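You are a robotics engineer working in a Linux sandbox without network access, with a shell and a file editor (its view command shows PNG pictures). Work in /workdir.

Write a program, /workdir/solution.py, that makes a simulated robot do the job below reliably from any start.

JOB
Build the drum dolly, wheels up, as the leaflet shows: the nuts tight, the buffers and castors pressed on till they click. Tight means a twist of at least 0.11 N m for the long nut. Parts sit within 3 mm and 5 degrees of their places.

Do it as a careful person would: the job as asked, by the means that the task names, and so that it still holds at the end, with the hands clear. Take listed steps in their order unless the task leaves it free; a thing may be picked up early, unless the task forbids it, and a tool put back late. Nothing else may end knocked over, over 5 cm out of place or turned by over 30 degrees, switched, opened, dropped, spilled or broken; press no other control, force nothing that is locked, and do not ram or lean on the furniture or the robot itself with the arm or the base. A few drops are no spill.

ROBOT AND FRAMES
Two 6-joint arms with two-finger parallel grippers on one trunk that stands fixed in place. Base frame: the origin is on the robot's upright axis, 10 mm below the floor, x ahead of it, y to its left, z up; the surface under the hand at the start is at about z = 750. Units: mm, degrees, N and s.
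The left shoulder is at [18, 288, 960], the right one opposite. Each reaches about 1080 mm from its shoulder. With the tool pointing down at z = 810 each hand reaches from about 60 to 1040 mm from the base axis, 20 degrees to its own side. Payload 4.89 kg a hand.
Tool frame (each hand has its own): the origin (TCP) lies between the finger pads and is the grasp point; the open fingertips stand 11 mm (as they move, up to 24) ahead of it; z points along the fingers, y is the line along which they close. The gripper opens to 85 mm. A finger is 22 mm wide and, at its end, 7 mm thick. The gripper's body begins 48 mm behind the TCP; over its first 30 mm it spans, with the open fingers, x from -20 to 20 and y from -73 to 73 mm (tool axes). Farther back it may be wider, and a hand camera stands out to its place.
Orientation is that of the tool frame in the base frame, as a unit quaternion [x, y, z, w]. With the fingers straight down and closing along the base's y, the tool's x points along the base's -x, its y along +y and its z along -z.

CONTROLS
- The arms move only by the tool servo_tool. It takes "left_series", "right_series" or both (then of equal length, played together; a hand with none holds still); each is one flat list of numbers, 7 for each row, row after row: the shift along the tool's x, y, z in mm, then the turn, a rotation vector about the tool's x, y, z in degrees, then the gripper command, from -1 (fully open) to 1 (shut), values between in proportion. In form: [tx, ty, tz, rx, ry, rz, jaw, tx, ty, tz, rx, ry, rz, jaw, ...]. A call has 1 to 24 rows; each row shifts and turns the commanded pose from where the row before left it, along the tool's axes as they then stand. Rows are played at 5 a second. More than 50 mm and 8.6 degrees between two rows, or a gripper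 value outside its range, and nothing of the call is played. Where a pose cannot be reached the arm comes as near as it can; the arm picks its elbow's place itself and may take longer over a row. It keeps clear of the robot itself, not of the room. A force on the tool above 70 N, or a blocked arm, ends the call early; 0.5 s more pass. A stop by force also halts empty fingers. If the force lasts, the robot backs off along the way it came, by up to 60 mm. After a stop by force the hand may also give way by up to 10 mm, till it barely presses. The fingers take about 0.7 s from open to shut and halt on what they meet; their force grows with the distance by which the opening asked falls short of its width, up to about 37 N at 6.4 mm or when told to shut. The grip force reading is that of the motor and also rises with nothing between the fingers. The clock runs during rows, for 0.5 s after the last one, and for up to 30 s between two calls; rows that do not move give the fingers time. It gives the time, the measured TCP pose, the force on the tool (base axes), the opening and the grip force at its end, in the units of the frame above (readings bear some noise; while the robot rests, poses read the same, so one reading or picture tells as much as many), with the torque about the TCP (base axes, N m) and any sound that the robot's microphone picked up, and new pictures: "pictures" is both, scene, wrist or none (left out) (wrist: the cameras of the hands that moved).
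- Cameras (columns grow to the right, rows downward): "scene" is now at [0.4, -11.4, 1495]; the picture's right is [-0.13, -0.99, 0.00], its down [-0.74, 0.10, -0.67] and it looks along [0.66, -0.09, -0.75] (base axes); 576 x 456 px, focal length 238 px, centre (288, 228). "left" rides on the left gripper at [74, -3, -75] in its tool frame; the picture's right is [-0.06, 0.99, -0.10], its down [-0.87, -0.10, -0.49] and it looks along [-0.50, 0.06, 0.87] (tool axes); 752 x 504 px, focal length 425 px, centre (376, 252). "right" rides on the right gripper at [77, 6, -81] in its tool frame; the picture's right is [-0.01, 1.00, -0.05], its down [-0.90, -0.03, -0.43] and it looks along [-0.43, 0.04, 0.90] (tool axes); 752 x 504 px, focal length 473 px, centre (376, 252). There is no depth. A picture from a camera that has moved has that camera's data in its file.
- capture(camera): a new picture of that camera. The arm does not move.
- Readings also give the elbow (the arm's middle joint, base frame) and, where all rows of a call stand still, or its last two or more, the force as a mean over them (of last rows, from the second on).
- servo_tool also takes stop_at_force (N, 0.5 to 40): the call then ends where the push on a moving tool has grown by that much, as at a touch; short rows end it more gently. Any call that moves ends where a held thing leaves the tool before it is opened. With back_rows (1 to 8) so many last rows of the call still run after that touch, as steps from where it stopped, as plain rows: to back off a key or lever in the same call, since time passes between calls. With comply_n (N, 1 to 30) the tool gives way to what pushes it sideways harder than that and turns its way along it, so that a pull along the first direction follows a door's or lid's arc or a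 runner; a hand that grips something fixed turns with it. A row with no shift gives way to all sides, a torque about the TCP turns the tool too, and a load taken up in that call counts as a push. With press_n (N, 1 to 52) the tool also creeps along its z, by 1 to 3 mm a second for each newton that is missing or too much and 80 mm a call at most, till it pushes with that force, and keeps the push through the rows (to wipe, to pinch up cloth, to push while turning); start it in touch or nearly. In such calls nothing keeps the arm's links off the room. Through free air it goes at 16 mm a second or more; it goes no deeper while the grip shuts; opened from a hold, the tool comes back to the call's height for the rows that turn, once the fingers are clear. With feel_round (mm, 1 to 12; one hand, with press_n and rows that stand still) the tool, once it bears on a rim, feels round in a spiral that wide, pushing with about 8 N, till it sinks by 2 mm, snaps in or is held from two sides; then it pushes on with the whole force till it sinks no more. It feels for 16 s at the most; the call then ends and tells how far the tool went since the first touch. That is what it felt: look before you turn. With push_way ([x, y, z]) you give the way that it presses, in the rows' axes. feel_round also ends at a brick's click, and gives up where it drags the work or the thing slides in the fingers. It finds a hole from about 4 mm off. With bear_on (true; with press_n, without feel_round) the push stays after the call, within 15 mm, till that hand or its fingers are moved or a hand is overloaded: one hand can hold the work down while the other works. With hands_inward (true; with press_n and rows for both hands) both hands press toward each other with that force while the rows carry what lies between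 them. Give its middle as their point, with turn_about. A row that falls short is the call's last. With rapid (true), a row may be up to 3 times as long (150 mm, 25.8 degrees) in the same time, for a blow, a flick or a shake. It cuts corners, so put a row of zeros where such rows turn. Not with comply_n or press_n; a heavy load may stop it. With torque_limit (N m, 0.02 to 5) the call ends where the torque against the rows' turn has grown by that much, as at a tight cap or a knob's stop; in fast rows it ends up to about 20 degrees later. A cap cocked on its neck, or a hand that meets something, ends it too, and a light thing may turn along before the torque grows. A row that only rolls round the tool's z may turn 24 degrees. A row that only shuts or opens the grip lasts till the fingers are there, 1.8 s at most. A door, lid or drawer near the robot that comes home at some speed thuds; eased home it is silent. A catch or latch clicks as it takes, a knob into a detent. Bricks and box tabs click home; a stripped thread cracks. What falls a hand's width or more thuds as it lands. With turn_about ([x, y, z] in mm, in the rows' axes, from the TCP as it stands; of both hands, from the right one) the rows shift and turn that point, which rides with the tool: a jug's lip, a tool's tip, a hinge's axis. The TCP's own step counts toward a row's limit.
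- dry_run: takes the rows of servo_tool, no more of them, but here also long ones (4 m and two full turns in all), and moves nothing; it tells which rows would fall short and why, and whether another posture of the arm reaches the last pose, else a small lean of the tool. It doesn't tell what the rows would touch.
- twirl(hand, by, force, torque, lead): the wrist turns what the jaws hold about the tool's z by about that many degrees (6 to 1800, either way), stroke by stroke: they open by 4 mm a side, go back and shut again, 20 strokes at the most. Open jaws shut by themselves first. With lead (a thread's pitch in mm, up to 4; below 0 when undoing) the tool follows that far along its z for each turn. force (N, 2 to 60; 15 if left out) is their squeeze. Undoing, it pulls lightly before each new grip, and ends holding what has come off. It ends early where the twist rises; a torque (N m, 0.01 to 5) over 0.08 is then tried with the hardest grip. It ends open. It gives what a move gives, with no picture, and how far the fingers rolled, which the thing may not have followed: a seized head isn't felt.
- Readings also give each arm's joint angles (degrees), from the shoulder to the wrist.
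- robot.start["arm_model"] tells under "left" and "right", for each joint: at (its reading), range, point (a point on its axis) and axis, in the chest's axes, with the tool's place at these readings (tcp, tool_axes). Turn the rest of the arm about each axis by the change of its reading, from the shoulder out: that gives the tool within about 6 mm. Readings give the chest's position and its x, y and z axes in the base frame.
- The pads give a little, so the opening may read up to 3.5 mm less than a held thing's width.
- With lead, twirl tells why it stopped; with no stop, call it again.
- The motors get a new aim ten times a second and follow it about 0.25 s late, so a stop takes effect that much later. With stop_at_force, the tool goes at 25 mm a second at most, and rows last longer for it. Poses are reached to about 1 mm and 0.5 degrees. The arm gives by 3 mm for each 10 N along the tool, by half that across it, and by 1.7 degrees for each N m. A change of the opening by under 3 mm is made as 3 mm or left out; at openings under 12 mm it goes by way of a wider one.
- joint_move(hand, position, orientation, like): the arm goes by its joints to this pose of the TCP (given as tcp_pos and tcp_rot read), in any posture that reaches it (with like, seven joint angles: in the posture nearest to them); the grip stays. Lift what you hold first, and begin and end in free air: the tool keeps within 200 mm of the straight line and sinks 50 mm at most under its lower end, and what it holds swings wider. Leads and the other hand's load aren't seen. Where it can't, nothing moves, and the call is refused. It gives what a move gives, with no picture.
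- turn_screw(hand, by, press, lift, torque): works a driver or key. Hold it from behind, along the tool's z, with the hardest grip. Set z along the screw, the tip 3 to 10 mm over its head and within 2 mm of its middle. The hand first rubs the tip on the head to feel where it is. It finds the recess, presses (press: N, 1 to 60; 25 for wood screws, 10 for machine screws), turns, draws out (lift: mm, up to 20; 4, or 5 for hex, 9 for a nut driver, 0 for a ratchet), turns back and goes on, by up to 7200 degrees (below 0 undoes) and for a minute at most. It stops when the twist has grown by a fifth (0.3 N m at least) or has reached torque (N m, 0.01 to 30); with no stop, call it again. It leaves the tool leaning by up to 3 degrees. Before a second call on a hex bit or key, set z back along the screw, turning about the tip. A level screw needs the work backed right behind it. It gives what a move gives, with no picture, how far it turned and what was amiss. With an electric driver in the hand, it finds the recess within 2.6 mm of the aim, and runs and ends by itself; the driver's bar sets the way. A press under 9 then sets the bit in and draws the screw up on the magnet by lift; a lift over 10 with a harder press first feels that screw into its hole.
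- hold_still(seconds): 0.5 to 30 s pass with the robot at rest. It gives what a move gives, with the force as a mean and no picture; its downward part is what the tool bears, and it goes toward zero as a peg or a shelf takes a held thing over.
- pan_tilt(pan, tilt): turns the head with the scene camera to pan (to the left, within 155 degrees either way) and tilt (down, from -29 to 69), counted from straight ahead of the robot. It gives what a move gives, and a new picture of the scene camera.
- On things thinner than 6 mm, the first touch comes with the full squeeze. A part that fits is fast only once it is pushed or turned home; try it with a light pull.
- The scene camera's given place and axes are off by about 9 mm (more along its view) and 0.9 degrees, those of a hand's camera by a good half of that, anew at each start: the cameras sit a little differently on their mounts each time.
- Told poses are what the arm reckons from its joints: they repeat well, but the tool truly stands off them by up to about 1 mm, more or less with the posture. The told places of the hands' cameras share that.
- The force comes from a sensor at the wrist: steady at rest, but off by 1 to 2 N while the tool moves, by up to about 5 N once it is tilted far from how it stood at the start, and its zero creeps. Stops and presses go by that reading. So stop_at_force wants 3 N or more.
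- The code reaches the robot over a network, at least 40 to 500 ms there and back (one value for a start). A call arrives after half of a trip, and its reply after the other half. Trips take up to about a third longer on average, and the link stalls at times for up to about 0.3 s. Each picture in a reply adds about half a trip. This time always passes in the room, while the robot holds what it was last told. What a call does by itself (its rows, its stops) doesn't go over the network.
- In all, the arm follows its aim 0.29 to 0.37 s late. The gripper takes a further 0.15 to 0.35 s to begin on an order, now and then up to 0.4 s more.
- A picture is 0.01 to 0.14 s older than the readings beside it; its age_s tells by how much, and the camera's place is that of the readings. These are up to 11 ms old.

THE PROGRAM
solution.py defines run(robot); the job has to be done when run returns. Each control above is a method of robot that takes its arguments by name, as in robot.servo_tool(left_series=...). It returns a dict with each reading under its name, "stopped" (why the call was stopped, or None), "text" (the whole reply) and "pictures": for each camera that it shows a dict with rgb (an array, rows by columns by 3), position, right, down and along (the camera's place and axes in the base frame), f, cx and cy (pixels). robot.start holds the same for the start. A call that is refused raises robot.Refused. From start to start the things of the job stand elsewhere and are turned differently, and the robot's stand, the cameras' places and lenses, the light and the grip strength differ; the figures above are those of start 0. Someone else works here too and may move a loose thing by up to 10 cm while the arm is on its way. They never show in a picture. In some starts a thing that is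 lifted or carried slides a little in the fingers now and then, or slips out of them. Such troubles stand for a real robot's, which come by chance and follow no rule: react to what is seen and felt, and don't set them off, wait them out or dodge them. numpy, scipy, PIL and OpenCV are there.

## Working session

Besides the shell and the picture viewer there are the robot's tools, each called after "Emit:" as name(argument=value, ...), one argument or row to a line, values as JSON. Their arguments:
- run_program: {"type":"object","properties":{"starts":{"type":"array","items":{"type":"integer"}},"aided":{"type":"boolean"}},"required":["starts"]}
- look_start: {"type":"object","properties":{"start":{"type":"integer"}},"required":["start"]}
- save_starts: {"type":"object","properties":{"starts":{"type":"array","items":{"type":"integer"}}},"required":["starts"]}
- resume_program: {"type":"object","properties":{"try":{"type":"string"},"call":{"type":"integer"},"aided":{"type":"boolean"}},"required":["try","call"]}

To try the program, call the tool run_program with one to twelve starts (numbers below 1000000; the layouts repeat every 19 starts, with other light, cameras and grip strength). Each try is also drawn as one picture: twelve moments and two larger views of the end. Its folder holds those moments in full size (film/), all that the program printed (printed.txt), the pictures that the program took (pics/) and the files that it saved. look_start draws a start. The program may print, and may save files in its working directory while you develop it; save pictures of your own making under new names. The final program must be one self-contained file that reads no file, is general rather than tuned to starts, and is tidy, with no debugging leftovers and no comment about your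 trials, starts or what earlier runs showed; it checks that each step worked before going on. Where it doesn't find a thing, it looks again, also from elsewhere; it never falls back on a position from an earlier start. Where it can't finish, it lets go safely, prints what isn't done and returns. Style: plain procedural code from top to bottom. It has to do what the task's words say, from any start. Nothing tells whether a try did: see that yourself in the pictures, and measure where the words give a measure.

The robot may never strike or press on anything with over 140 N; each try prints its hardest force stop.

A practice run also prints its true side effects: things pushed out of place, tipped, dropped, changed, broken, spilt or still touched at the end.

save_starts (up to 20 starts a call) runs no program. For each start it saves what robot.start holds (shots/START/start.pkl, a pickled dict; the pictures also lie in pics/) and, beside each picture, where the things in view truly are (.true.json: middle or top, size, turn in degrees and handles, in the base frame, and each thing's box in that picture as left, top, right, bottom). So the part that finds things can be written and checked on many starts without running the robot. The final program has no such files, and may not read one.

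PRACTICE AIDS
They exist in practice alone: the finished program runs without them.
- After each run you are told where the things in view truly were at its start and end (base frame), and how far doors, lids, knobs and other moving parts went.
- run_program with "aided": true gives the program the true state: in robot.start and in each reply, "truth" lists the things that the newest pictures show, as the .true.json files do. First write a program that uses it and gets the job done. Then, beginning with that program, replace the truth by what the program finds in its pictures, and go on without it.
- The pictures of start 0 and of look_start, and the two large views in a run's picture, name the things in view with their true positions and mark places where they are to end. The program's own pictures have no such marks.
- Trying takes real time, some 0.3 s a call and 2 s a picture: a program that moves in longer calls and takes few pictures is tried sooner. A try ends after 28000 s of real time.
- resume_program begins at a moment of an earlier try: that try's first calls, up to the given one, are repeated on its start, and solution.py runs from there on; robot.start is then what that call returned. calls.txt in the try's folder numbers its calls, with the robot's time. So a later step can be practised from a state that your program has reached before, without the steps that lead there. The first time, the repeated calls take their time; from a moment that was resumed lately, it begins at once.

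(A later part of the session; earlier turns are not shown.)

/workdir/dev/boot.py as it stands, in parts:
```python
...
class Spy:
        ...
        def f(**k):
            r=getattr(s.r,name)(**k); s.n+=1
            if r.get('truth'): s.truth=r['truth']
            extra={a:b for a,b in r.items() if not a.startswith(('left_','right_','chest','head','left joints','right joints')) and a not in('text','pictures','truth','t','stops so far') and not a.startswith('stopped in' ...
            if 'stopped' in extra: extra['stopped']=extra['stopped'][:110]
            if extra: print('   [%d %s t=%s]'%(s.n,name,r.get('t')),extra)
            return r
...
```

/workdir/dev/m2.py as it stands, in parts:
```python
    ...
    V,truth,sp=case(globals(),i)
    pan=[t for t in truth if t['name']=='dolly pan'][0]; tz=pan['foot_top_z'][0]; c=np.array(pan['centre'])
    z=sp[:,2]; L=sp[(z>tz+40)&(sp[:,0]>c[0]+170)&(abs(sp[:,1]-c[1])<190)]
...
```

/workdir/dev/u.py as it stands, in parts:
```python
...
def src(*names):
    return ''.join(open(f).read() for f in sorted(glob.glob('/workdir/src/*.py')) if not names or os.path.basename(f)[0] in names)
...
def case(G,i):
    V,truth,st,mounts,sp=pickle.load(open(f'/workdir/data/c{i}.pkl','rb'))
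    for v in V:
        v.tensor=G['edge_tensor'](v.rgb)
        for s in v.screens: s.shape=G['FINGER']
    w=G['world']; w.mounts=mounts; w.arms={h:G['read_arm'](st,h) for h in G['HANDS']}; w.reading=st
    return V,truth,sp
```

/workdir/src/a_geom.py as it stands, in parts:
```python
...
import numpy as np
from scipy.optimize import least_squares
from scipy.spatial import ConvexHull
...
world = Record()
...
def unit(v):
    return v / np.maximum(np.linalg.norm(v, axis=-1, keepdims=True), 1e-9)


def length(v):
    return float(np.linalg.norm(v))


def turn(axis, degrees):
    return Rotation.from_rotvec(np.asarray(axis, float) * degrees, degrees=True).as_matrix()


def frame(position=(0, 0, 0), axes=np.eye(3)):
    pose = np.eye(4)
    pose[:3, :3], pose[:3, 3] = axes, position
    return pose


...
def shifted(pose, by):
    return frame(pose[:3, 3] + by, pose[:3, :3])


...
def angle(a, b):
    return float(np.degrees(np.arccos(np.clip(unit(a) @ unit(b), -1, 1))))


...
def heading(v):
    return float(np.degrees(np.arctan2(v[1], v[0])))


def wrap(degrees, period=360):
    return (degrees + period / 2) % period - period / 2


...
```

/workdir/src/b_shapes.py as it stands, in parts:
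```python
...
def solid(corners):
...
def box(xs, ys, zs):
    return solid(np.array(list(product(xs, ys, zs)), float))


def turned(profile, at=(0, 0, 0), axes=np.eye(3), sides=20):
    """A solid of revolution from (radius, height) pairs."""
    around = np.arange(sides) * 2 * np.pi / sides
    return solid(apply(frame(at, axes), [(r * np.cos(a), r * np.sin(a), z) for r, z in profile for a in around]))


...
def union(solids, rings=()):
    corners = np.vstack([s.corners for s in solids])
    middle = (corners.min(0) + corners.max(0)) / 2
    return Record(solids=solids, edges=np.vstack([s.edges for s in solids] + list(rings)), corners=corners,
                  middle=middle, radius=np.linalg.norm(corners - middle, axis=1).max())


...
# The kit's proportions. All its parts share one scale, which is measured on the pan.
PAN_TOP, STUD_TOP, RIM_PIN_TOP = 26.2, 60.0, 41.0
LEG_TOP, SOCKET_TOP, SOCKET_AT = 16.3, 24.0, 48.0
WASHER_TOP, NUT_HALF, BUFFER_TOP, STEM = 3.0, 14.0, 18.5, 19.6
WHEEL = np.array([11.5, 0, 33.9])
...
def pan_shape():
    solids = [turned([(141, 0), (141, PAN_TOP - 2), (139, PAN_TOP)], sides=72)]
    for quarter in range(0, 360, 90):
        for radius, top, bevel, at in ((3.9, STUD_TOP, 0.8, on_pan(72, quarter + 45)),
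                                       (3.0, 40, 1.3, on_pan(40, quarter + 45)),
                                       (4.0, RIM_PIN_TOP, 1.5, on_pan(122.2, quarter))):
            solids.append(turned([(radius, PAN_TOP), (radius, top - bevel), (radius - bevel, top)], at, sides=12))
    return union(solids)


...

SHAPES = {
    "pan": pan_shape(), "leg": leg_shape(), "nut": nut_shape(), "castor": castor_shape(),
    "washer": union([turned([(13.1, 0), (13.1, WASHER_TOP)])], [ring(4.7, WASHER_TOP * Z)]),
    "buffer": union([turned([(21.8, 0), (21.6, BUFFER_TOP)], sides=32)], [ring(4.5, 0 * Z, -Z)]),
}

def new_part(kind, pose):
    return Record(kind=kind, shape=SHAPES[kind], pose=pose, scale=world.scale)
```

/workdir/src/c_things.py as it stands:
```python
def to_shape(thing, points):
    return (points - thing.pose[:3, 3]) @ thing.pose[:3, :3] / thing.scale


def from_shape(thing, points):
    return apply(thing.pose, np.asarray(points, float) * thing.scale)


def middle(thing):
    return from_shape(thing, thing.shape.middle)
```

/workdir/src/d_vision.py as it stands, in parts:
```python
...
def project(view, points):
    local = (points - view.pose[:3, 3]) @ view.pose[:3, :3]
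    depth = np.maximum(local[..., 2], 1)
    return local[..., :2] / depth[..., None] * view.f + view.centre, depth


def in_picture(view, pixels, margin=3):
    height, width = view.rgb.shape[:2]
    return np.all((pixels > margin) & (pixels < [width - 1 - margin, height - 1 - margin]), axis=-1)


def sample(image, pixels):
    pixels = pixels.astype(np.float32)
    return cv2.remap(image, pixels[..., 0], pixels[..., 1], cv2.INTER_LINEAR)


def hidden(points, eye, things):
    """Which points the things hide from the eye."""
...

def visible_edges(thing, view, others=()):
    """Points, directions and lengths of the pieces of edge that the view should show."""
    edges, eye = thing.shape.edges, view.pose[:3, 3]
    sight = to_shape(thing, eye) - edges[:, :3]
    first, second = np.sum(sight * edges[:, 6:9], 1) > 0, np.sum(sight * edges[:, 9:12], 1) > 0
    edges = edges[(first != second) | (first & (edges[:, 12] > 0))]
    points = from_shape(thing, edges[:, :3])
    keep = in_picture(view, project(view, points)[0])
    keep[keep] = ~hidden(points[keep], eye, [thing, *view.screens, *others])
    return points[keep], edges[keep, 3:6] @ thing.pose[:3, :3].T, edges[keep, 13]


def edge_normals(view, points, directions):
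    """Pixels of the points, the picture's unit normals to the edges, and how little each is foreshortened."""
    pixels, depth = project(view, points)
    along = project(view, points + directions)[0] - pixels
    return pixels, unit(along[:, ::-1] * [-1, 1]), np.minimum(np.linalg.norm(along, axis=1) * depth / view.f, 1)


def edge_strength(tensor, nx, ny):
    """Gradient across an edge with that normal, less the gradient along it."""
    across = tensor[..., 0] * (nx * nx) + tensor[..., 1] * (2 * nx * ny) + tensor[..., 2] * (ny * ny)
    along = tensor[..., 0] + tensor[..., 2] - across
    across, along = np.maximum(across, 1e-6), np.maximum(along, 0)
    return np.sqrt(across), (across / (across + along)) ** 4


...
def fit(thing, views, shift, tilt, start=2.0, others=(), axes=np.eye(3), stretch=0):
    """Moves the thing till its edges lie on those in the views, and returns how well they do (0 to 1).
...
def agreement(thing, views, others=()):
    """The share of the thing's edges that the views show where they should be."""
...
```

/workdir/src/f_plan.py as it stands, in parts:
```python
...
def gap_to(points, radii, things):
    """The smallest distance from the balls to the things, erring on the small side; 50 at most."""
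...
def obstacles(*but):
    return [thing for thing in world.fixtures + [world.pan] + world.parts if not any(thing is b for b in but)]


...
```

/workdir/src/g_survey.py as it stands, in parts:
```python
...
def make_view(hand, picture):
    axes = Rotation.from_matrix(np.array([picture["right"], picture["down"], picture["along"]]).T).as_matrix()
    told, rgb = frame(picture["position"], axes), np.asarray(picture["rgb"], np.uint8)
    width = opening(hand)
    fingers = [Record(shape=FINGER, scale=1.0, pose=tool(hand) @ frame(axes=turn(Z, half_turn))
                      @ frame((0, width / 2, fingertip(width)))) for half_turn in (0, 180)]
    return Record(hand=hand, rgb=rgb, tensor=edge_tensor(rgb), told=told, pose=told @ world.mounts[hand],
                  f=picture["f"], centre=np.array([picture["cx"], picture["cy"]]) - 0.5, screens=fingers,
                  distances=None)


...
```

View /workdir/v/a.png

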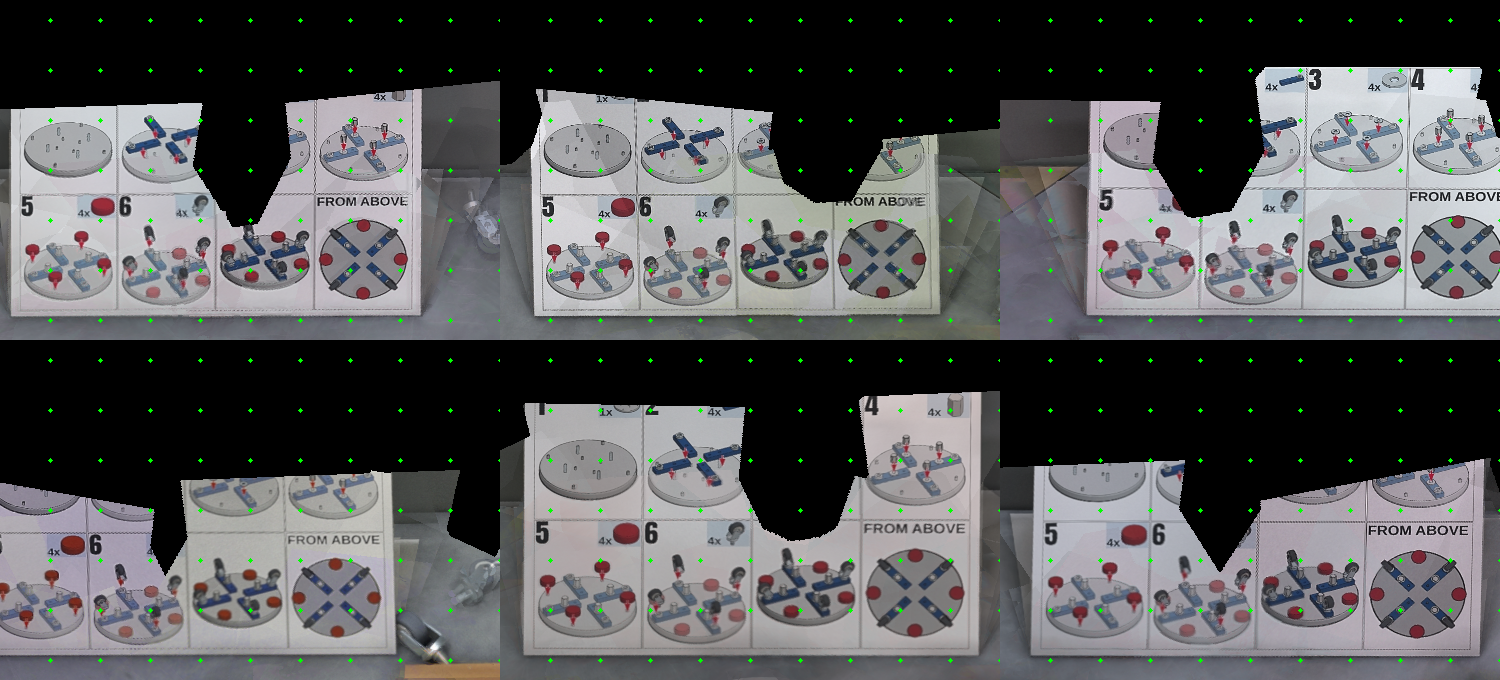

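```bash
cd /workdir && python3 - <<'E'
s=open('src/b_shapes.py').read()
s=s.replace("PAN_TOP, STUD_TOP, RIM_PIN_TOP = 26.2, 60.0, 41.0","PAN_TOP, STUD_TOP, PIN_TOP, RIM_PIN_TOP = 28.0, 60.0, 40.0, 41.0")
s=s.replace("3.0, 14.0, 18.5, 19.6","3.0, 14.0, 19.6, 19.6")
s=s.replace("turned([(141, 0), (141, PAN_TOP - 2), (139, PAN_TOP)], sides=72)","turned([(140.5, 0), (139, PAN_TOP - 1.8), (131, PAN_TOP)], sides=90)")
s=s.replace("(3.0, 40, 1.3,","(3.0, PIN_TOP, 1.3,").replace("(4.0, RIM_PIN_TOP, 1.5","(3.9, RIM_PIN_TOP, 1.5")
s=s.replace("turned([(21.8, 0), (21.6, BUFFER_TOP)], sides=32)","turned([(21, 0), (22, BUFFER_TOP - 3.5), (21, BUFFER_TOP)], sides=32)")
s=s.replace('''SHAPES = {
''','''def leaflet_shape():
    """It leans back from the origin; its printed rules count as edges."""
    slope, face = np.array([0.485, 0, 1]), unit(np.array([-1, 0, 0.485]))
    rules = [[*(slope * h + y * Y), *unit(slope), *face, *face, 1, 8] for y in (-99, 0, 99) for h in range(14, 240, 8)]
    rules += [[*(slope * 126 + y * Y), *Y, *face, *face, 1, 8] for y in range(-196, 197, 8)]
    side = [(2, 0), (2, 4), (131, 270), (140, 270), (160, 4), (160, 0)]
    return union([solid(np.array([(x, y, z) for x, z in side for y in (-205, 205)], float))], [np.array(rules)])


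SHAPES = {
    "leaflet": leaflet_shape(), "block": union([box((-117, 117), (-25.5, 25.5), (0, 26))]),
    "strip": union([box((-110, 110), (-21, 21), (0, 7.5))]
                   + [box((x - 6.6, x + 6.6), (-18.8, 18.8), (7.5, 16.5)) for x in (-84, -28, 28, 84)]),
''')
s=s.replace('''def new_part(kind, pose):
    return Record(kind=kind, shape=SHAPES[kind], pose=pose, scale=world.scale)
''','''def new_part(kind, pose, scale=None):
    return Record(kind=kind, shape=SHAPES[kind], pose=pose, scale=scale or world.scale, seat=None)
''')
open('src/b_shapes.py','w').write(s)
s=open('src/d_vision.py').read()
s=s.replace('''def visible_edges(thing, view, others=()):
    """Points, directions and lengths of the pieces of edge that the view should show."""
    edges, eye = thing.shape.edges, view.pose[:3, 3]
    sight = to_shape(thing, eye) - edges[:, :3]
    first, second = np.sum(sight * edges[:, 6:9], 1) > 0, np.sum(sight * edges[:, 9:12], 1) > 0
    edges = edges[(first != second) | (first & (edges[:, 12] > 0))]
''','''def facing_edges(shape, eye):
    """The rows of the edge table that lie on an outline or are creases turned to the eye."""
    edges = shape.edges
    sight = eye - edges[:, :3]
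    first, second = np.sum(sight * edges[:, 6:9], 1) > 0, np.sum(sight * edges[:, 9:12], 1) > 0
    return edges[(first != second) | (first & (edges[:, 12] > 0))]


def visible_edges(thing, view, others=()):
    """Points, directions and lengths of the pieces of edge that the view should show."""
    eye = view.pose[:3, 3]
    edges = facing_edges(thing.shape, to_shape(thing, eye))
''')
open('src/d_vision.py','w').write(s)
s=open('src/g_survey.py').read()
s=s.replace(", screens=fingers,\n                  distances=None)",", screens=fingers)")
open('src/g_survey.py','w').write(s)
E
cat > src/h_search.py <<'E'
# ---------------------------------------------------------------- searching for a thing near a spot

# How each kind can rest on a flat top: (turn about x, then about y, the yaw after which it looks the same).
RESTING = {
    "leg": [(0, 0, 360), (90, 0, 360), (-90, 0, 360), (180, -5, 360), (0, -90, 360), (0, 90, 360)],
    "washer": [(0, 0, 1)],
    "nut": [(90, 0, 360), (0, 0, 60), (180, 0, 60)],
    "buffer": [(0, 0, 1), (180, 0, 1), (90, 0, 360)],
    "castor": [(94, 0, 360), (-94, 0, 360)],
    "pan": [(0, 0, 90)], "strip": [(0, 0, 180)], "block": [(0, 0, 180), (90, 0, 180)],
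}


def resting_turns(kind, step):
    return [turn(Z, yaw) @ turn(Y, pitch) @ turn(X, roll)
            for roll, pitch, period in RESTING[kind] for yaw in np.arange(0, period, step)]


def all_turns(kind, step=18):
    """Orientations about `step` degrees apart, leaving out those that look the same."""
    period = {"washer": 1, "buffer": 1, "nut": 60}.get(kind, 360)
    return [turn(Z, yaw) @ turn(Y, lean) @ turn(Z, spin) for lean in np.arange(step / 2, 180, step)
            for yaw in np.arange(0, 360, step / np.sin(np.radians(lean))) for spin in np.arange(0, period, step)]


def resting(kind, axes, spot, scale=None):
    """A thing with these axes, its middle over the spot and its lowest point at the spot's height."""
    thing = new_part(kind, frame(axes=axes), scale)
    thing.pose[:3, 3] = spot - np.r_[middle(thing)[:2], from_shape(thing, thing.shape.corners)[:, 2].min()]
    return thing


def best_views(views, spot, count, others=()):
    """The nearest views in which nothing hides the spot."""
    probes = spot + 12 * np.array([X, -X, Y, -Y])
    seen = [np.sum(in_picture(view, project(view, probes)[0], 10)
                   & ~hidden(probes, view.pose[:3, 3], [*view.screens, *others])) for view in views]
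    order = sorted(range(len(views)), key=lambda k: (-seen[k], length(views[k].pose[:3, 3] - spot)))
    return [views[k] for k in order[:count] if seen[k] >= 2]


@lru_cache(maxsize=None)
def outline(kind, direction):
    thing = new_part(kind, np.eye(4), 1.0)
    eye = thing.shape.middle + 300 * unit(np.array(direction))
    edges = facing_edges(thing.shape, eye)
    return edges[~hidden(edges[:, :3], eye, [thing])]


def edge_field(view, pixel, step, half):
    """Around the pixel, in cells `step` pixels wide: each edge's normal as a doubled angle."""
    xx, xy, yy = cv2.split(view.tensor)
    field = cv2.merge([xx - yy, 2 * xy]) * (view.unexplained / (xx + yy + 3))[..., None]
    cells = pixel + step * np.dstack(np.meshgrid(*[np.arange(-half, half + 1)] * 2))
    field = sample(cv2.GaussianBlur(field, (0, 0), 0.8 * step), cells)
    return field - cv2.GaussianBlur(field, (0, 0), 4)


def search(guesses, views, span, lifts=(0,), cell=1.5):
    """Shifts each guess, by up to `span` sideways, to where its edges match best; returns them best first."""
    centre = np.mean([middle(guess) for guess in guesses], 0)
    shifts = np.array(list(product(*[np.arange(-span, span + 0.1, cell)] * 2, lifts)))
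    size, patches = max(guess.shape.radius * guess.scale + length(middle(guess) - centre) for guess in guesses), []
    for view in views:
        pixel, depth = project(view, centre)
        step = cell * view.f / depth
        moved = np.round((project(view, centre + shifts)[0] - pixel) / step).astype(int)
        reach, half = np.abs(moved).max(), int(1.5 * size / cell)
        windows = sliding_window_view(edge_field(view, pixel, step, half + reach), (2 * reach + 1,) * 2 + (2,))[:, :, 0]
        patches.append((view, pixel, step, half, windows, (moved + reach) @ [1, 2 * reach + 1]))
    for guess in guesses:
        scores, total = 0, 0
        for view, pixel, step, half, windows, where in patches:
            sight = unit(to_shape(guess, view.pose[:3, 3]) - guess.shape.middle)
            edges = outline(guess.kind, tuple(np.round(5 * sight)))
            pixels, normals, facing = edge_normals(view, from_shape(guess, edges[:, :3]),
                                                   edges[:, 3:6] @ guess.pose[:3, :3].T)
            columns, rows = np.clip(np.round((pixels - pixel) / step) + half, 0, 2 * half).astype(int).T
            (nx, ny), weights = normals.T, edges[:, 13] * facing
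            wanted = (np.array([nx * nx - ny * ny, 2 * nx * ny]) * weights).astype(np.float32)
            both = wanted @ windows[rows, columns].reshape(len(rows), -1)
            scores, total = scores + (both[0, 0::2] + both[1, 1::2])[where], total + weights.sum()
        guess.score = scores.max() / total
        guess.pose = shifted(guess.pose, shifts[scores.argmax()])
    return sorted(guesses, key=lambda guess: -guess.score)


def best_fit(guesses, views, shift, tilt, **options):
    for guess in guesses:
        guess.score = fit(guess, views, shift, tilt, **options)
    return max(guesses, key=lambda guess: guess.score)


E
cat > src/i_bench.py <<'E'
# ---------------------------------------------------------------- the bench and what is on it

MAP = np.dstack(np.mgrid[360:1200:2.0, -700:700:2.0])


def silhouettes(view, things):
    mask = np.zeros(view.rgb.shape[:2], np.uint8)
    for thing in things:
        for body in thing.shape.solids:
            pixels, depth = project(view, from_shape(thing, np.vstack([body.corners, body.edges[:, :3]])))
            if np.sum(depth > 10) > 2:
                cv2.fillConvexPoly(mask, cv2.convexHull(pixels[depth > 10].round().astype(np.int32)), 1)
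    return cv2.dilate(mask, np.ones((7, 7)))


def explain(view, parts, furniture):
    """Blanks out the known parts, and the edges of the things on which others may lie."""
    mask = silhouettes(view, view.screens + parts)
    for thing in furniture:
        points, directions, lengths = visible_edges(thing, view)
        ends = [project(view, points + side * directions * lengths[:, None])[0] for side in (-0.5, 0.5)]
        cv2.polylines(mask, np.stack(ends, 1).round().astype(np.int32), False, 1, 7)
    view.unexplained = 1 - mask


def cue(view, kind):
    """Per pixel, 0 to 1: how much it looks like the kind, by its colour or, for steel, by sharp edges."""
    red, green, blue = cv2.split(cv2.blur(view.rgb.astype(np.float32), (3, 3)))
    total, energy = red + green + blue + 30, view.tensor[..., 0] + view.tensor[..., 2]
    if kind == "leg":
        return np.float32(blue - red > 0.18 * total)
    if kind == "buffer":
        return np.float32(red - green > 0.24 * total)
    if kind == "wood":
        return np.float32((red - blue > 0.1 * total) & (green - blue > 0.3 * (red - green)))
    return energy ** 2 / (energy ** 2 + 25)


def from_above(views, images, height, screens):
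    """The mean of the images as a map of the plane at that height over the bench."""
    plane, total = np.dstack([MAP, np.full(MAP.shape[:2], world.table + height)]).astype(np.float32), 0
    for view, image in zip(views, images):
        seen = np.float32(1 - silhouettes(view, view.screens + screens))
        total = total + sample(cv2.merge([cv2.blur(image, (3, 3)) * seen, seen]), project(view, plane)[0])
    return total[..., 0] / np.maximum(total[..., 1], 1.5)


def peak(chart):
    return MAP[np.unravel_index(chart.argmax(), chart.shape)]


def find_bench_height(spots):
    """The lowest height at which many spots lie."""
    heights = np.sort(spots[:, 2])
    crowd = np.searchsorted(heights, heights + 1.5) - np.searchsorted(heights, heights - 1.5)
    level = heights[np.argmax(crowd > 0.35 * crowd.max())]
    for _ in range(5):
        level = np.median(heights[abs(heights - level) < 3])
    return level


def find_leaflet(views, spots):
    """The leaflet is the sloping plane on which most of the higher spots lie."""
    spots = spots[spots[:, 2] > world.table + 45] - world.table * Z
    feet = spots[:, :2] - np.outer(spots[:, 2], [0.485, 0])
    on_it = max((abs(ahead - at) < 3 for ahead in (feet @ turn(Z, yaw)[:2, 0] for yaw in np.arange(-12, 12, 0.5))
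                 for at in ahead[::3]), key=np.sum)
    slant, ahead = np.polyfit(feet[on_it, 1], feet[on_it, 0], 1)
    guesses = [new_part("leaflet", frame([ahead + slant * y, y, world.table], turn(Z, heading([1, -slant]))), scale)
               for y in np.mean(np.percentile(feet[on_it, 1], [3, 97])) + np.arange(-150, 150, 3)
               for scale in np.arange(0.92, 1.2, 0.02)]
    rules = SHAPES["leaflet"].edges
    rules = rules[(abs(rules[:, 0] - 0.485 * rules[:, 2]) < 1) & (rules[:, 2] < 140)]
    points, scores = np.array([from_shape(guess, rules[:, :3]) for guess in guesses]), 0
    for view in views:
        nx, ny = edge_normals(view, points[len(points) // 2], rules[:, 3:6] @ guesses[0].pose[:3, :3].T)[1].T
        strength, parallel = edge_strength(sample(cv2.GaussianBlur(view.tensor, (0, 0), 1.5), project(view, points)[0]), nx, ny)
        scores = scores + np.sum(parallel ** 3 * strength ** 2 / (strength ** 2 + 1), 1)
    return best_fit([guesses[k] for k in np.argsort(-scores)[:3]], views, (5, 5, 0), (0, 0, 2), start=3, stretch=0.02)


def find_pan(views, scales):
    """The pan's rim is a ring of edges; its pins then tell how it is turned."""
    edges = from_above(views, [cue(view, "pan") for view in views], PAN_TOP, [world.leaflet])
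    radii = np.hypot(*np.mgrid[-180:181:2.0, -180:181:2.0])
    rings = {scale: (radii - 139 * scale) / 2.5 for scale in scales}
    rings = {scale: cv2.filter2D(edges, -1, np.exp(-off ** 2 / 2) - np.exp(-off ** 2 / 18) / 3)
             for scale, off in rings.items()}
    scale = max(rings, key=lambda scale: rings[scale].max())
    spot = np.r_[peak(rings[scale]), world.table]
    pan = new_part("pan", frame(spot), scale)
    views = sorted(views, key=lambda view: -len(visible_edges(pan, view)[0]))[:10]
    stretch = 0.02 * (len(scales) > 1)
    fit(pan, views, (5, 5, 0), 0, start=3, stretch=stretch)
    pan = max((new_part("pan", pan.pose @ frame(axes=turn(Z, yaw)), pan.scale) for yaw in np.arange(-45, 45, 1.0)),
              key=lambda guess: agreement(guess, views))
    pan.score = fit(pan, views, (5, 5, 0), (0, 0, 3), stretch=stretch)
    return pan


def find_bench(views):
    """The bench's top and the wall behind it, from the straight edges round the pan."""
    edges = from_above(views, [cue(view, "bench") for view in views], 0, [world.leaflet, world.pan]).ravel()
    places = MAP.reshape(-1, 2) - world.pan.pose[:2, 3]

    def edge(direction, nearest, farthest, beside):
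        ahead, aside = (places @ turn(Z, direction)[:2, :2]).T
        inside = (ahead > nearest) & (ahead < farthest) & (aside > beside[0]) & (aside < beside[1])
        rows = ((ahead[inside] - nearest) / 2).astype(int)
        profile = np.bincount(rows, np.sqrt(edges[inside] + 0.01)) / np.maximum(np.bincount(rows), 1)
        profile = np.convolve(profile, [-1, -1, 0, 0, 1, 2, 1, 0, 0, -1, -1], "valid")
        return profile.max(), nearest + 2 * profile.argmax() + 11

    yaw = max(np.arange(-12, 12, 0.25), key=lambda yaw: edge(yaw, 250, 500, (-600, 600)))
    back, front = edge(yaw, 250, 500, (-600, 600))[1], edge(yaw + 180, 130, 280, (-400, 400))[1]
    left, right = edge(yaw + 90, 340, 600, (-back, front))[1], edge(yaw - 90, 340, 600, (-front, back))[1]
    pose = frame(world.pan.pose[:3, 3], turn(Z, yaw))
    return [Record(kind=kind, pose=pose, scale=1.0, shape=union([body]))
            for kind, body in (("bench", box((-front, back), (-right, left), (-1, 0))),
                               ("wall", box((back, back + 300), (-900, 900), (0, 900))))]


def inside_bench(places):
    """How far the places (x, y) are from the bench's nearest edge; negative outside it."""
    local = (places - world.bench.pose[:2, 3]) @ world.bench.pose[:2, :2]
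    corners = world.bench.shape.corners[:, :2]
    return np.minimum(local - corners.min(0), corners.max(0) - local).min(-1)


def find_woodwork(views):
    """The ribbed strip for the washers and the drilled block for the castors."""
    wood = from_above(views, [cue(view, "wood") for view in views], 14, [world.leaflet])
    wood = cv2.morphologyEx(np.uint8((wood > 0.5) & (inside_bench(MAP) > 12)), cv2.MORPH_CLOSE, np.ones((7, 7)))
    count, labels = cv2.connectedComponents(wood)
    found = []
    for places in (MAP[labels == label] for label in range(1, count)):
        if len(places) > 600:
            spot, yaw = np.r_[places.mean(0), world.table], heading(np.linalg.eigh(np.cov(places.T))[1][:, 1])
            near = best_views(views, spot, 6)
            guesses = [search([resting(kind, turn(Z, yaw + off) @ turn(X, roll), spot, scale)
                               for off in (-3, -1.5, 0, 1.5, 3) for scale in np.arange(0.9, 1.16, 0.025)],
                              near, 24, cell=2)[0] for kind, roll in (("strip", 0), ("block", 0), ("block", 90))]
            found.append(best_fit(guesses, near, (5, 5, 0), (0, 0, 3), start=3, stretch=0.02))
    return sorted(found, key=lambda thing: -thing.score)[:2]


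def supports(spot):
    """Heights of the tops on which a part near the spot may rest."""
    heights = [world.table]
    for thing in [world.pan] + world.woodwork:
        if gap_to(np.array([[*spot[:2], world.table + 4]]), np.zeros(1), [thing]) < 10:
            top = PAN_TOP if thing is world.pan else thing.shape.corners[:, 2].max()
            heights.append(world.table + top * thing.scale)
    return heights


def identify(kind, spot, views, askew):
    """The part of this kind that best explains the views near the spot, lying flat or anyhow."""
    others, radius = obstacles(), SHAPES[kind].radius
    views = best_views(views, spot, 5, [world.leaflet])
    if len(views) < 2:
        return None
    if askew:
        guesses = search([resting(kind, axes, np.r_[spot[:2], world.table]) for axes in all_turns(kind)],
                         views[:4], radius * 0.6, np.arange(0, 60, 2.0), cell=2)[:16]
        return best_fit([best_fit(guesses, views, 5, 10, start=3, others=others)], views, 5, 10, others=others)
    turns = resting_turns(kind, min(15, 400 / radius))
    guesses = [guess for height in supports(spot) for guess in
               search([resting(kind, axes, np.r_[spot[:2], height]) for axes in turns], views, 10 + radius / 2)[:4]]
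    return best_fit(guesses, views, (5, 5, 0.5), (4, 4, 8) if kind == "castor" else (0.3, 0.3, 8), others=others)


# How much of a part's edges must be seen for it to count as found.
FOUND = {"leg": 0.45, "buffer": 0.45, "washer": 0.55, "castor": 0.42, "nut": 0.5}


def find_parts(views):
    """Looks for the missing parts wherever the views show something that no known thing explains."""
    rounds = [("leg", False), ("buffer", False), ("washer", None), ("castor", False), ("nut", False), ("washer", False)]
    for kind, askew in rounds + [(kind, True) for kind in ("leg", "buffer", "castor", "nut", "washer")]:
        missing = 4 - sum(part.kind == kind for part in world.parts)
        if not missing:
            continue
        for view in views:
            explain(view, world.parts + [world.leaflet], [world.bench, world.pan] + world.woodwork)
        images, heights = [cue(view, kind) * view.unexplained for view in views], (15, 42)
        charts = np.array([cv2.GaussianBlur(from_above(views, images, height, [world.leaflet]), (0, 0), 4)
                           for height in heights]) * (inside_bench(MAP) > -40)
        charts[:, (MAP - world.bench.pose[:2, 3]) @ world.bench.pose[:2, 0] < world.bench.shape.corners[:, 0].min()] = 0
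        chart, found = charts.max(0), []
        for _ in range(2 + missing if askew else 24):
            spot, top = peak(chart), chart.max()
            if top < 0.04 or sum(part.score > FOUND[kind] + 0.12 for part in found) >= missing:
                break
            spot = np.r_[spot, world.table + heights[charts.reshape(2, -1)[:, chart.argmax()].argmax()]]
            chart[np.linalg.norm(MAP - spot[:2], axis=2) < 12 + SHAPES[kind].radius / 3] = 0
            if askew is None and gap_to(spot[None], np.zeros(1), [w for w in world.woodwork if w.kind == "strip"]) > 12:
                continue
            part = identify(kind, spot, views, askew)
            if DEBUG: print("   ", kind, askew, spot, "%.2f" % top, part and ("%.2f" % part.score, middle(part)))
            if part and part.score > FOUND[kind] and gap_to(middle(part)[None], np.zeros(1), obstacles() + found) > 0:
                found.append(part)
                footprint = (from_shape(part, part.shape.corners)[:, :2] - MAP[0, 0])[:, ::-1] / 2
                for thickness in (-1, 10):
                    cv2.drawContours(chart, [cv2.convexHull(footprint.astype(np.int32))], 0, 0, thickness)
        world.parts += sorted(found, key=lambda part: -part.score)[:missing]


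E
sed -i 's/^from scipy.optimize/from numpy.lib.stride_tricks import sliding_window_view\nfrom scipy.optimize/' src/a_geom.py
cat > dev/det.py <<'E'
from u import *
import sys,time
exec(src())
DEBUG=int(os.environ.get('D',0))
ims=[]
for i in map(int,sys.argv[1:]):
    V,truth,sp=case(globals(),i); t0=time.time()
    for v in V: explain(v,[],[])
    pan=[t for t in truth if t['name']=='dolly pan'][0]
    world.table=find_bench_height(sp); world.leaflet=find_leaflet(V,sp); t1=time.time()
    world.pan=find_pan(V,np.arange(.9,1.15,.015)); world.scale=world.pan.scale; t2=time.time()
    world.bench,wall=find_bench(V); world.woodwork=find_woodwork(V); world.fixtures=[wall,world.leaflet]+world.woodwork; world.parts=[]; t3=time.time()
    print(i,'dz %.1f'%(world.table-pan['foot_top_z'][0]),'leaf %.2f %.2f'%(world.leaflet.score,world.leaflet.scale),'pan %.2f'%world.pan.score,world.pan.pose[:2,3]-pan['centre'][:2],'%.1f dD %.1f'%(wrap(heading(world.pan.pose[:,0])-pan['yaw'],90),world.scale*282-pan['size'][0]),'bench',np.ptp(world.bench.shape.corners,axis=0)[:2],[(w.kind,'%.2f %.2f'%(w.score,w.scale)) for w in world.woodwork])
    if not os.environ.get('NOPARTS'): find_parts(V)
    line_=''
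    for k in FOUND:
        line_+=' '+k+':'
        for p in world.parts:
            if p.kind==k:
                d=min([length(middle(p)-t['centre']) for t in truth if k in t['name']]+[99]); line_+=' %.2f(%s)'%(p.score,'%.0f'%d if d<20 else '?')
    print('  ',len(world.parts),line_,'t %.0f %.0f %.0f %.0f'%(t1-t0,t2-t1,t3-t2,time.time()-t3),[(t['name'],t['centre']) for t in truth if any(k in t['name'] for k in FOUND) and min([length(middle(p)-t['centre']) for p in world.parts]+[99])>6] if world.parts else '',flush=True)
    pickle.dump({k:getattr(world,k) for k in 'table leaflet pan scale bench woodwork fixtures parts mounts'.split()},open(f'../data/w{i}.pkl','wb'))
    im=np.dstack([from_above(V,[np.float32(v.rgb[...,c]) for v in V],14,[world.leaflet]) for c in (2,1,0)]).clip(0,255).astype('u1')
    for t in [world.bench,world.pan,world.leaflet]+world.woodwork+world.parts:
        for b in t.shape.solids: cv2.drawContours(im,[cv2.convexHull(((from_shape(t,b.corners)[:,:2]-MAP[0,0])[:,::-1]/2).round().astype('i4'))],0,(0,255,0),1)
    im=im[::-1,::-1][30:-10,70:-50].copy(); cv2.putText(im,str(i),(5,20),0,.7,(0,255,255),2); cv2.imwrite(f'../v/det{i}.png',im)
E
cd dev; export OMP_NUM_THREADS=1 OPENBLAS_NUM_THREADS=1; D=1 python3 det.py 1
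```

```text
1 dz -0.6 leaf 0.66 1.00 pan 0.53 [ 0.98 -0.03] -0.3 dD -0.5 bench [546. 912.] [('block', '0.86 0.98'), ('strip', '0.55 1.00')]
    leg False [892.   454.   753.36] 0.92 ('0.81', array([889.44, 419.98, 750.42]))
    leg False [612.   174.   753.36] 0.91 ('0.82', array([604.58, 172.08, 749.86]))
    leg False [514.   368.   753.36] 0.89 ('0.77', array([506.29, 341.07, 749.14]))
    leg False [606.   342.   753.36] 0.89 ('0.78', array([602.47, 333.39, 749.49]))
    buffer False [ 926.   -422.    753.36] 0.99 ('0.85', array([ 928.22, -422.54,  748.18]))
    buffer False [ 620.   -240.    753.36] 0.98 ('0.81', array([ 619.55, -240.53,  748.06]))
    buffer False [ 528.   -254.    753.36] 0.98 ('0.80', array([ 528.61, -253.59,  747.87]))
    buffer False [ 534.   -358.    753.36] 0.98 ('0.81', array([ 532.91, -357.29,  747.95]))
    castor False [ 662.   -412.    753.36] 0.64 ('0.63', array([ 645.12, -398.47,  751.2 ]))
    castor False [ 556.   -408.    753.36] 0.63 ('0.59', array([ 539.52, -419.75,  751.53]))
    castor False [ 906.   -262.    753.36] 0.60 ('0.63', array([ 923.69, -253.7 ,  751.95]))
    castor False [ 760.   -314.    753.36] 0.47 ('0.20', array([ 750.65, -316.4 ,  751.54]))
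    castor False [514.   186.   753.36] 0.44 ('0.14', array([520.59, 178.7 , 750.41]))
    castor False [632.   244.   753.36] 0.43 ('0.16', array([636.1 , 229.48, 751.1 ]))
    castor False [ 726.   -326.    753.36] 0.43 ('0.19', array([ 752.21, -326.58,  751.8 ]))
    castor False [762.   258.   753.36] 0.42 ('0.15', array([775.77, 261.63, 751.4 ]))
    castor False [990.   470.   753.36] 0.40 ('0.14', array([994.5 , 473.03, 751.64]))
    castor False [ 876.   -268.    780.36] 0.40 ('0.30', array([ 905.66, -276.75,  751.38]))
    castor False [492.   470.   780.36] 0.40 ('0.16', array([509.64, 501.07, 751.37]))
    castor False [564.   474.   780.36] 0.39 ('0.18', array([544.98, 498.57, 751.18]))
    castor False [914.   316.   753.36] 0.38 ('0.15', array([931.56, 310.12, 751.49]))
    castor False [464.   474.   780.36] 0.38 ('0.14', array([465.69, 504.62, 751.41]))
    castor False [518.   468.   780.36] 0.38 ('0.18', array([530.63, 499.11, 751.43]))
    castor False [970.   454.   780.36] 0.37 ('0.14', array([994.47, 473.  , 751.64]))
    castor False [ 538.   -388.    780.36] 0.34 ('0.59', array([ 539.52, -419.74,  751.54]))
    castor False [992.   442.   753.36] 0.32 ('0.13', array([985.07, 456.31, 751.68]))
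    castor False [542.   460.   780.36] 0.29 ('0.13', array([560.52, 489.27, 751.47]))
    castor False [770.   234.   753.36] 0.27 ('0.15', array([775.82, 261.5 , 751.47]))
    castor False [ 728.   -386.    753.36] 0.27 ('0.38', array([ 734.01, -403.86,  751.84]))
    castor False [462.   414.   780.36] 0.26 ('0.13', array([447.28, 413.01, 751.35]))
    castor False [ 892.   -288.    780.36] 0.26 ('0.50', array([ 924.11, -255.98,  751.69]))
    castor False [702.   374.   753.36] 0.26 ('0.22', array([714.51, 355.7 , 751.41]))
    nut False [ 760.   -314.    753.36] 0.47 ('0.19', array([ 766.87, -320.43,  751.5 ]))
    nut False [514.   186.   753.36] 0.44 ('0.65', array([508.71, 176.7 , 746.36]))
    nut False [632.   244.   753.36] 0.43 ('0.66', array([637.84, 244.25, 746.68]))
    nut False [ 726.   -326.    753.36] 0.43 ('0.25', array([ 724.28, -325.78,  777.15]))
    nut False [762.   258.   753.36] 0.42 ('0.57', array([765.79, 250.1 , 747.18]))
    nut False [990.   470.   753.36] 0.40 ('0.32', array([980.19, 447.82, 746.69]))
    nut False [492.   470.   780.36] 0.40 ('0.27', array([494.99, 484.36, 746.49]))
    nut False [ 762.   -332.    753.36] 0.39 ('0.22', array([ 760.81, -318.78,  751.64]))
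    nut False [564.   474.   780.36] 0.39 ('0.39', array([553.1 , 490.89, 746.36]))
    nut False [510.   470.   780.36] 0.38 ('0.27', array([494.53, 484.41, 746.47]))
    nut False [474.   472.   780.36] 0.38 ('0.26', array([462.36, 487.26, 746.47]))
    nut False [970.   468.   780.36] 0.38 ('0.32', array([980.21, 447.8 , 746.69]))
    nut False [914.   316.   753.36] 0.38 ('0.59', array([927.12, 311.78, 746.67]))
    nut False [990.   452.   753.36] 0.37 ('0.36', array([1000.8 ,  448.79,  746.81]))
    nut False [970.   450.   780.36] 0.37 ('0.32', array([980.22, 447.8 , 746.68]))
    nut False [528.   468.   780.36] 0.36 ('0.26', array([509.79, 483.29, 746.51]))
    nut False [546.   466.   780.36] 0.34 ('0.26', array([551.41, 480.95, 746.74]))
    nut False [ 742.   -314.    780.36] 0.34 ('0.25', array([ 724.3 , -325.8 ,  777.13]))
    nut False [896.   318.   780.36] 0.32 ('0.21', array([916.03, 310.43, 751.46]))
    nut False [ 708.   -326.    780.36] 0.29 ('0.23', array([ 724.65, -325.66,  777.02]))
    nut False [ 744.   -332.    753.36] 0.28 ('0.24', array([ 724.55, -325.69,  777.02]))
    nut False [ 728.   -386.    753.36] 0.27 ('0.20', array([ 725.46, -382.02,  751.45]))
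    nut False [462.   414.   780.36] 0.26 ('0.31', array([449.32, 424.91, 746.54]))
    nut False [702.   374.   753.36] 0.26 ('0.22', array([702.2 , 361.8 , 747.08]))
    washer False [ 760.   -314.    753.36] 0.47 ('0.23', array([ 761.33, -320.11,  739.8 ]))
    washer False [ 726.   -326.    753.36] 0.43 ('0.17', array([ 730.02, -328.93,  765.47]))
    washer False [ 764.   -330.    753.36] 0.42 ('0.23', array([ 761.31, -320.08,  739.8 ]))
    washer False [990.   470.   753.36] 0.40 ('0.14', array([989.73, 479.79, 739.85]))
    washer False [492.   470.   780.36] 0.40 ('0.07', array([503.23, 482.45, 739.8 ]))
    washer False [564.   474.   780.36] 0.39 ('0.07', array([579.58, 491.89, 739.86]))
    washer False [510.   470.   780.36] 0.38 ('0.08', array([502.84, 481.36, 739.81]))
    washer False [474.   472.   780.36] 0.38 ('0.07', array([458.66, 478.8 , 739.84]))
    washer False [970.   468.   780.36] 0.38 ('0.17', array([981.83, 447.2 , 739.8 ]))
    washer False [990.   452.   753.36] 0.37 ('0.18', array([1007.17,  449.78,  739.85]))
    washer False [970.   450.   780.36] 0.37 ('0.17', array([981.86, 447.09, 739.79]))
    washer False [528.   468.   780.36] 0.36 ('0.11', array([510.05, 483.46, 739.99]))
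    washer False [ 744.   -310.    780.36] 0.35 ('0.23', array([ 761.24, -320.17,  739.82]))
    washer False [548.   468.   780.36] 0.34 ('0.09', array([532.32, 478.44, 739.75]))
    washer False [ 748.   -326.    780.36] 0.33 ('0.27', array([ 755.17, -318.76,  765.51]))
    washer False [ 710.   -322.    780.36] 0.31 ('0.16', array([ 721.14, -322.75,  765.42]))
    washer False [ 728.   -386.    753.36] 0.27 ('0.10', array([ 726.76, -383.85,  765.32]))
    washer False [462.   414.   780.36] 0.26 ('0.15', array([449.89, 410.81, 739.65]))
    washer False [702.   374.   753.36] 0.26 ('0.87', array([702.23, 361.61, 757.1 ]))
    washer False [974.   434.   780.36] 0.26 ('0.17', array([981.79, 447.18, 739.79]))
    washer False [ 776.   -318.    753.36] 0.25 ('0.23', array([ 761.26, -320.19,  739.81]))
    washer False [ 708.   -270.    753.36] 0.25 ('0.11', array([ 703.75, -269.99,  765.45]))
    washer False [ 980.   -512.    753.36] 0.25 None
    washer False [ 722.   -310.    780.36] 0.25 ('0.20', array([ 729.77, -327.19,  765.5 ]))
    castor True [ 760.   -314.    753.36] 0.47 ('0.47', array([ 744.7 , -321.09,  770.39]))
    castor True [990.   470.   753.36] 0.40 ('0.25', array([974.9 , 471.89, 755.72]))
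    castor True [492.   470.   780.36] 0.40 ('0.30', array([498.4 , 499.75, 752.27]))
    washer True [990.   470.   753.36] 0.40 ('0.66', array([986.67, 478.3 , 755.88]))
    washer True [492.   470.   780.36] 0.40 ('0.46', array([493.25, 483.32, 763.28]))
    washer True [564.   474.   780.36] 0.39 ('0.41', array([553.17, 482.16, 755.07]))
    washer True [510.   470.   780.36] 0.38 ('0.49', array([512.9 , 481.73, 763.05]))
    washer True [474.   472.   780.36] 0.38 ('0.44', array([479.32, 485.54, 761.06]))
   18  leg: 0.82(2) 0.81(2) 0.78(2) 0.77(2) buffer: 0.85(1) 0.81(1) 0.81(1) 0.80(1) washer: 0.87(2) 0.66(?) castor: 0.63(1) 0.63(1) 0.59(1) 0.47(1) nut: 0.66(1) 0.65(1) 0.59(2) 0.57(2) t 1 4 2 97 [('thick washer', [705.0, 302.0, 758.0]), ('thick washer', [707.0, 250.0, 758.0]), ('thick washer', [715.0, 194.0, 758.0])]
```

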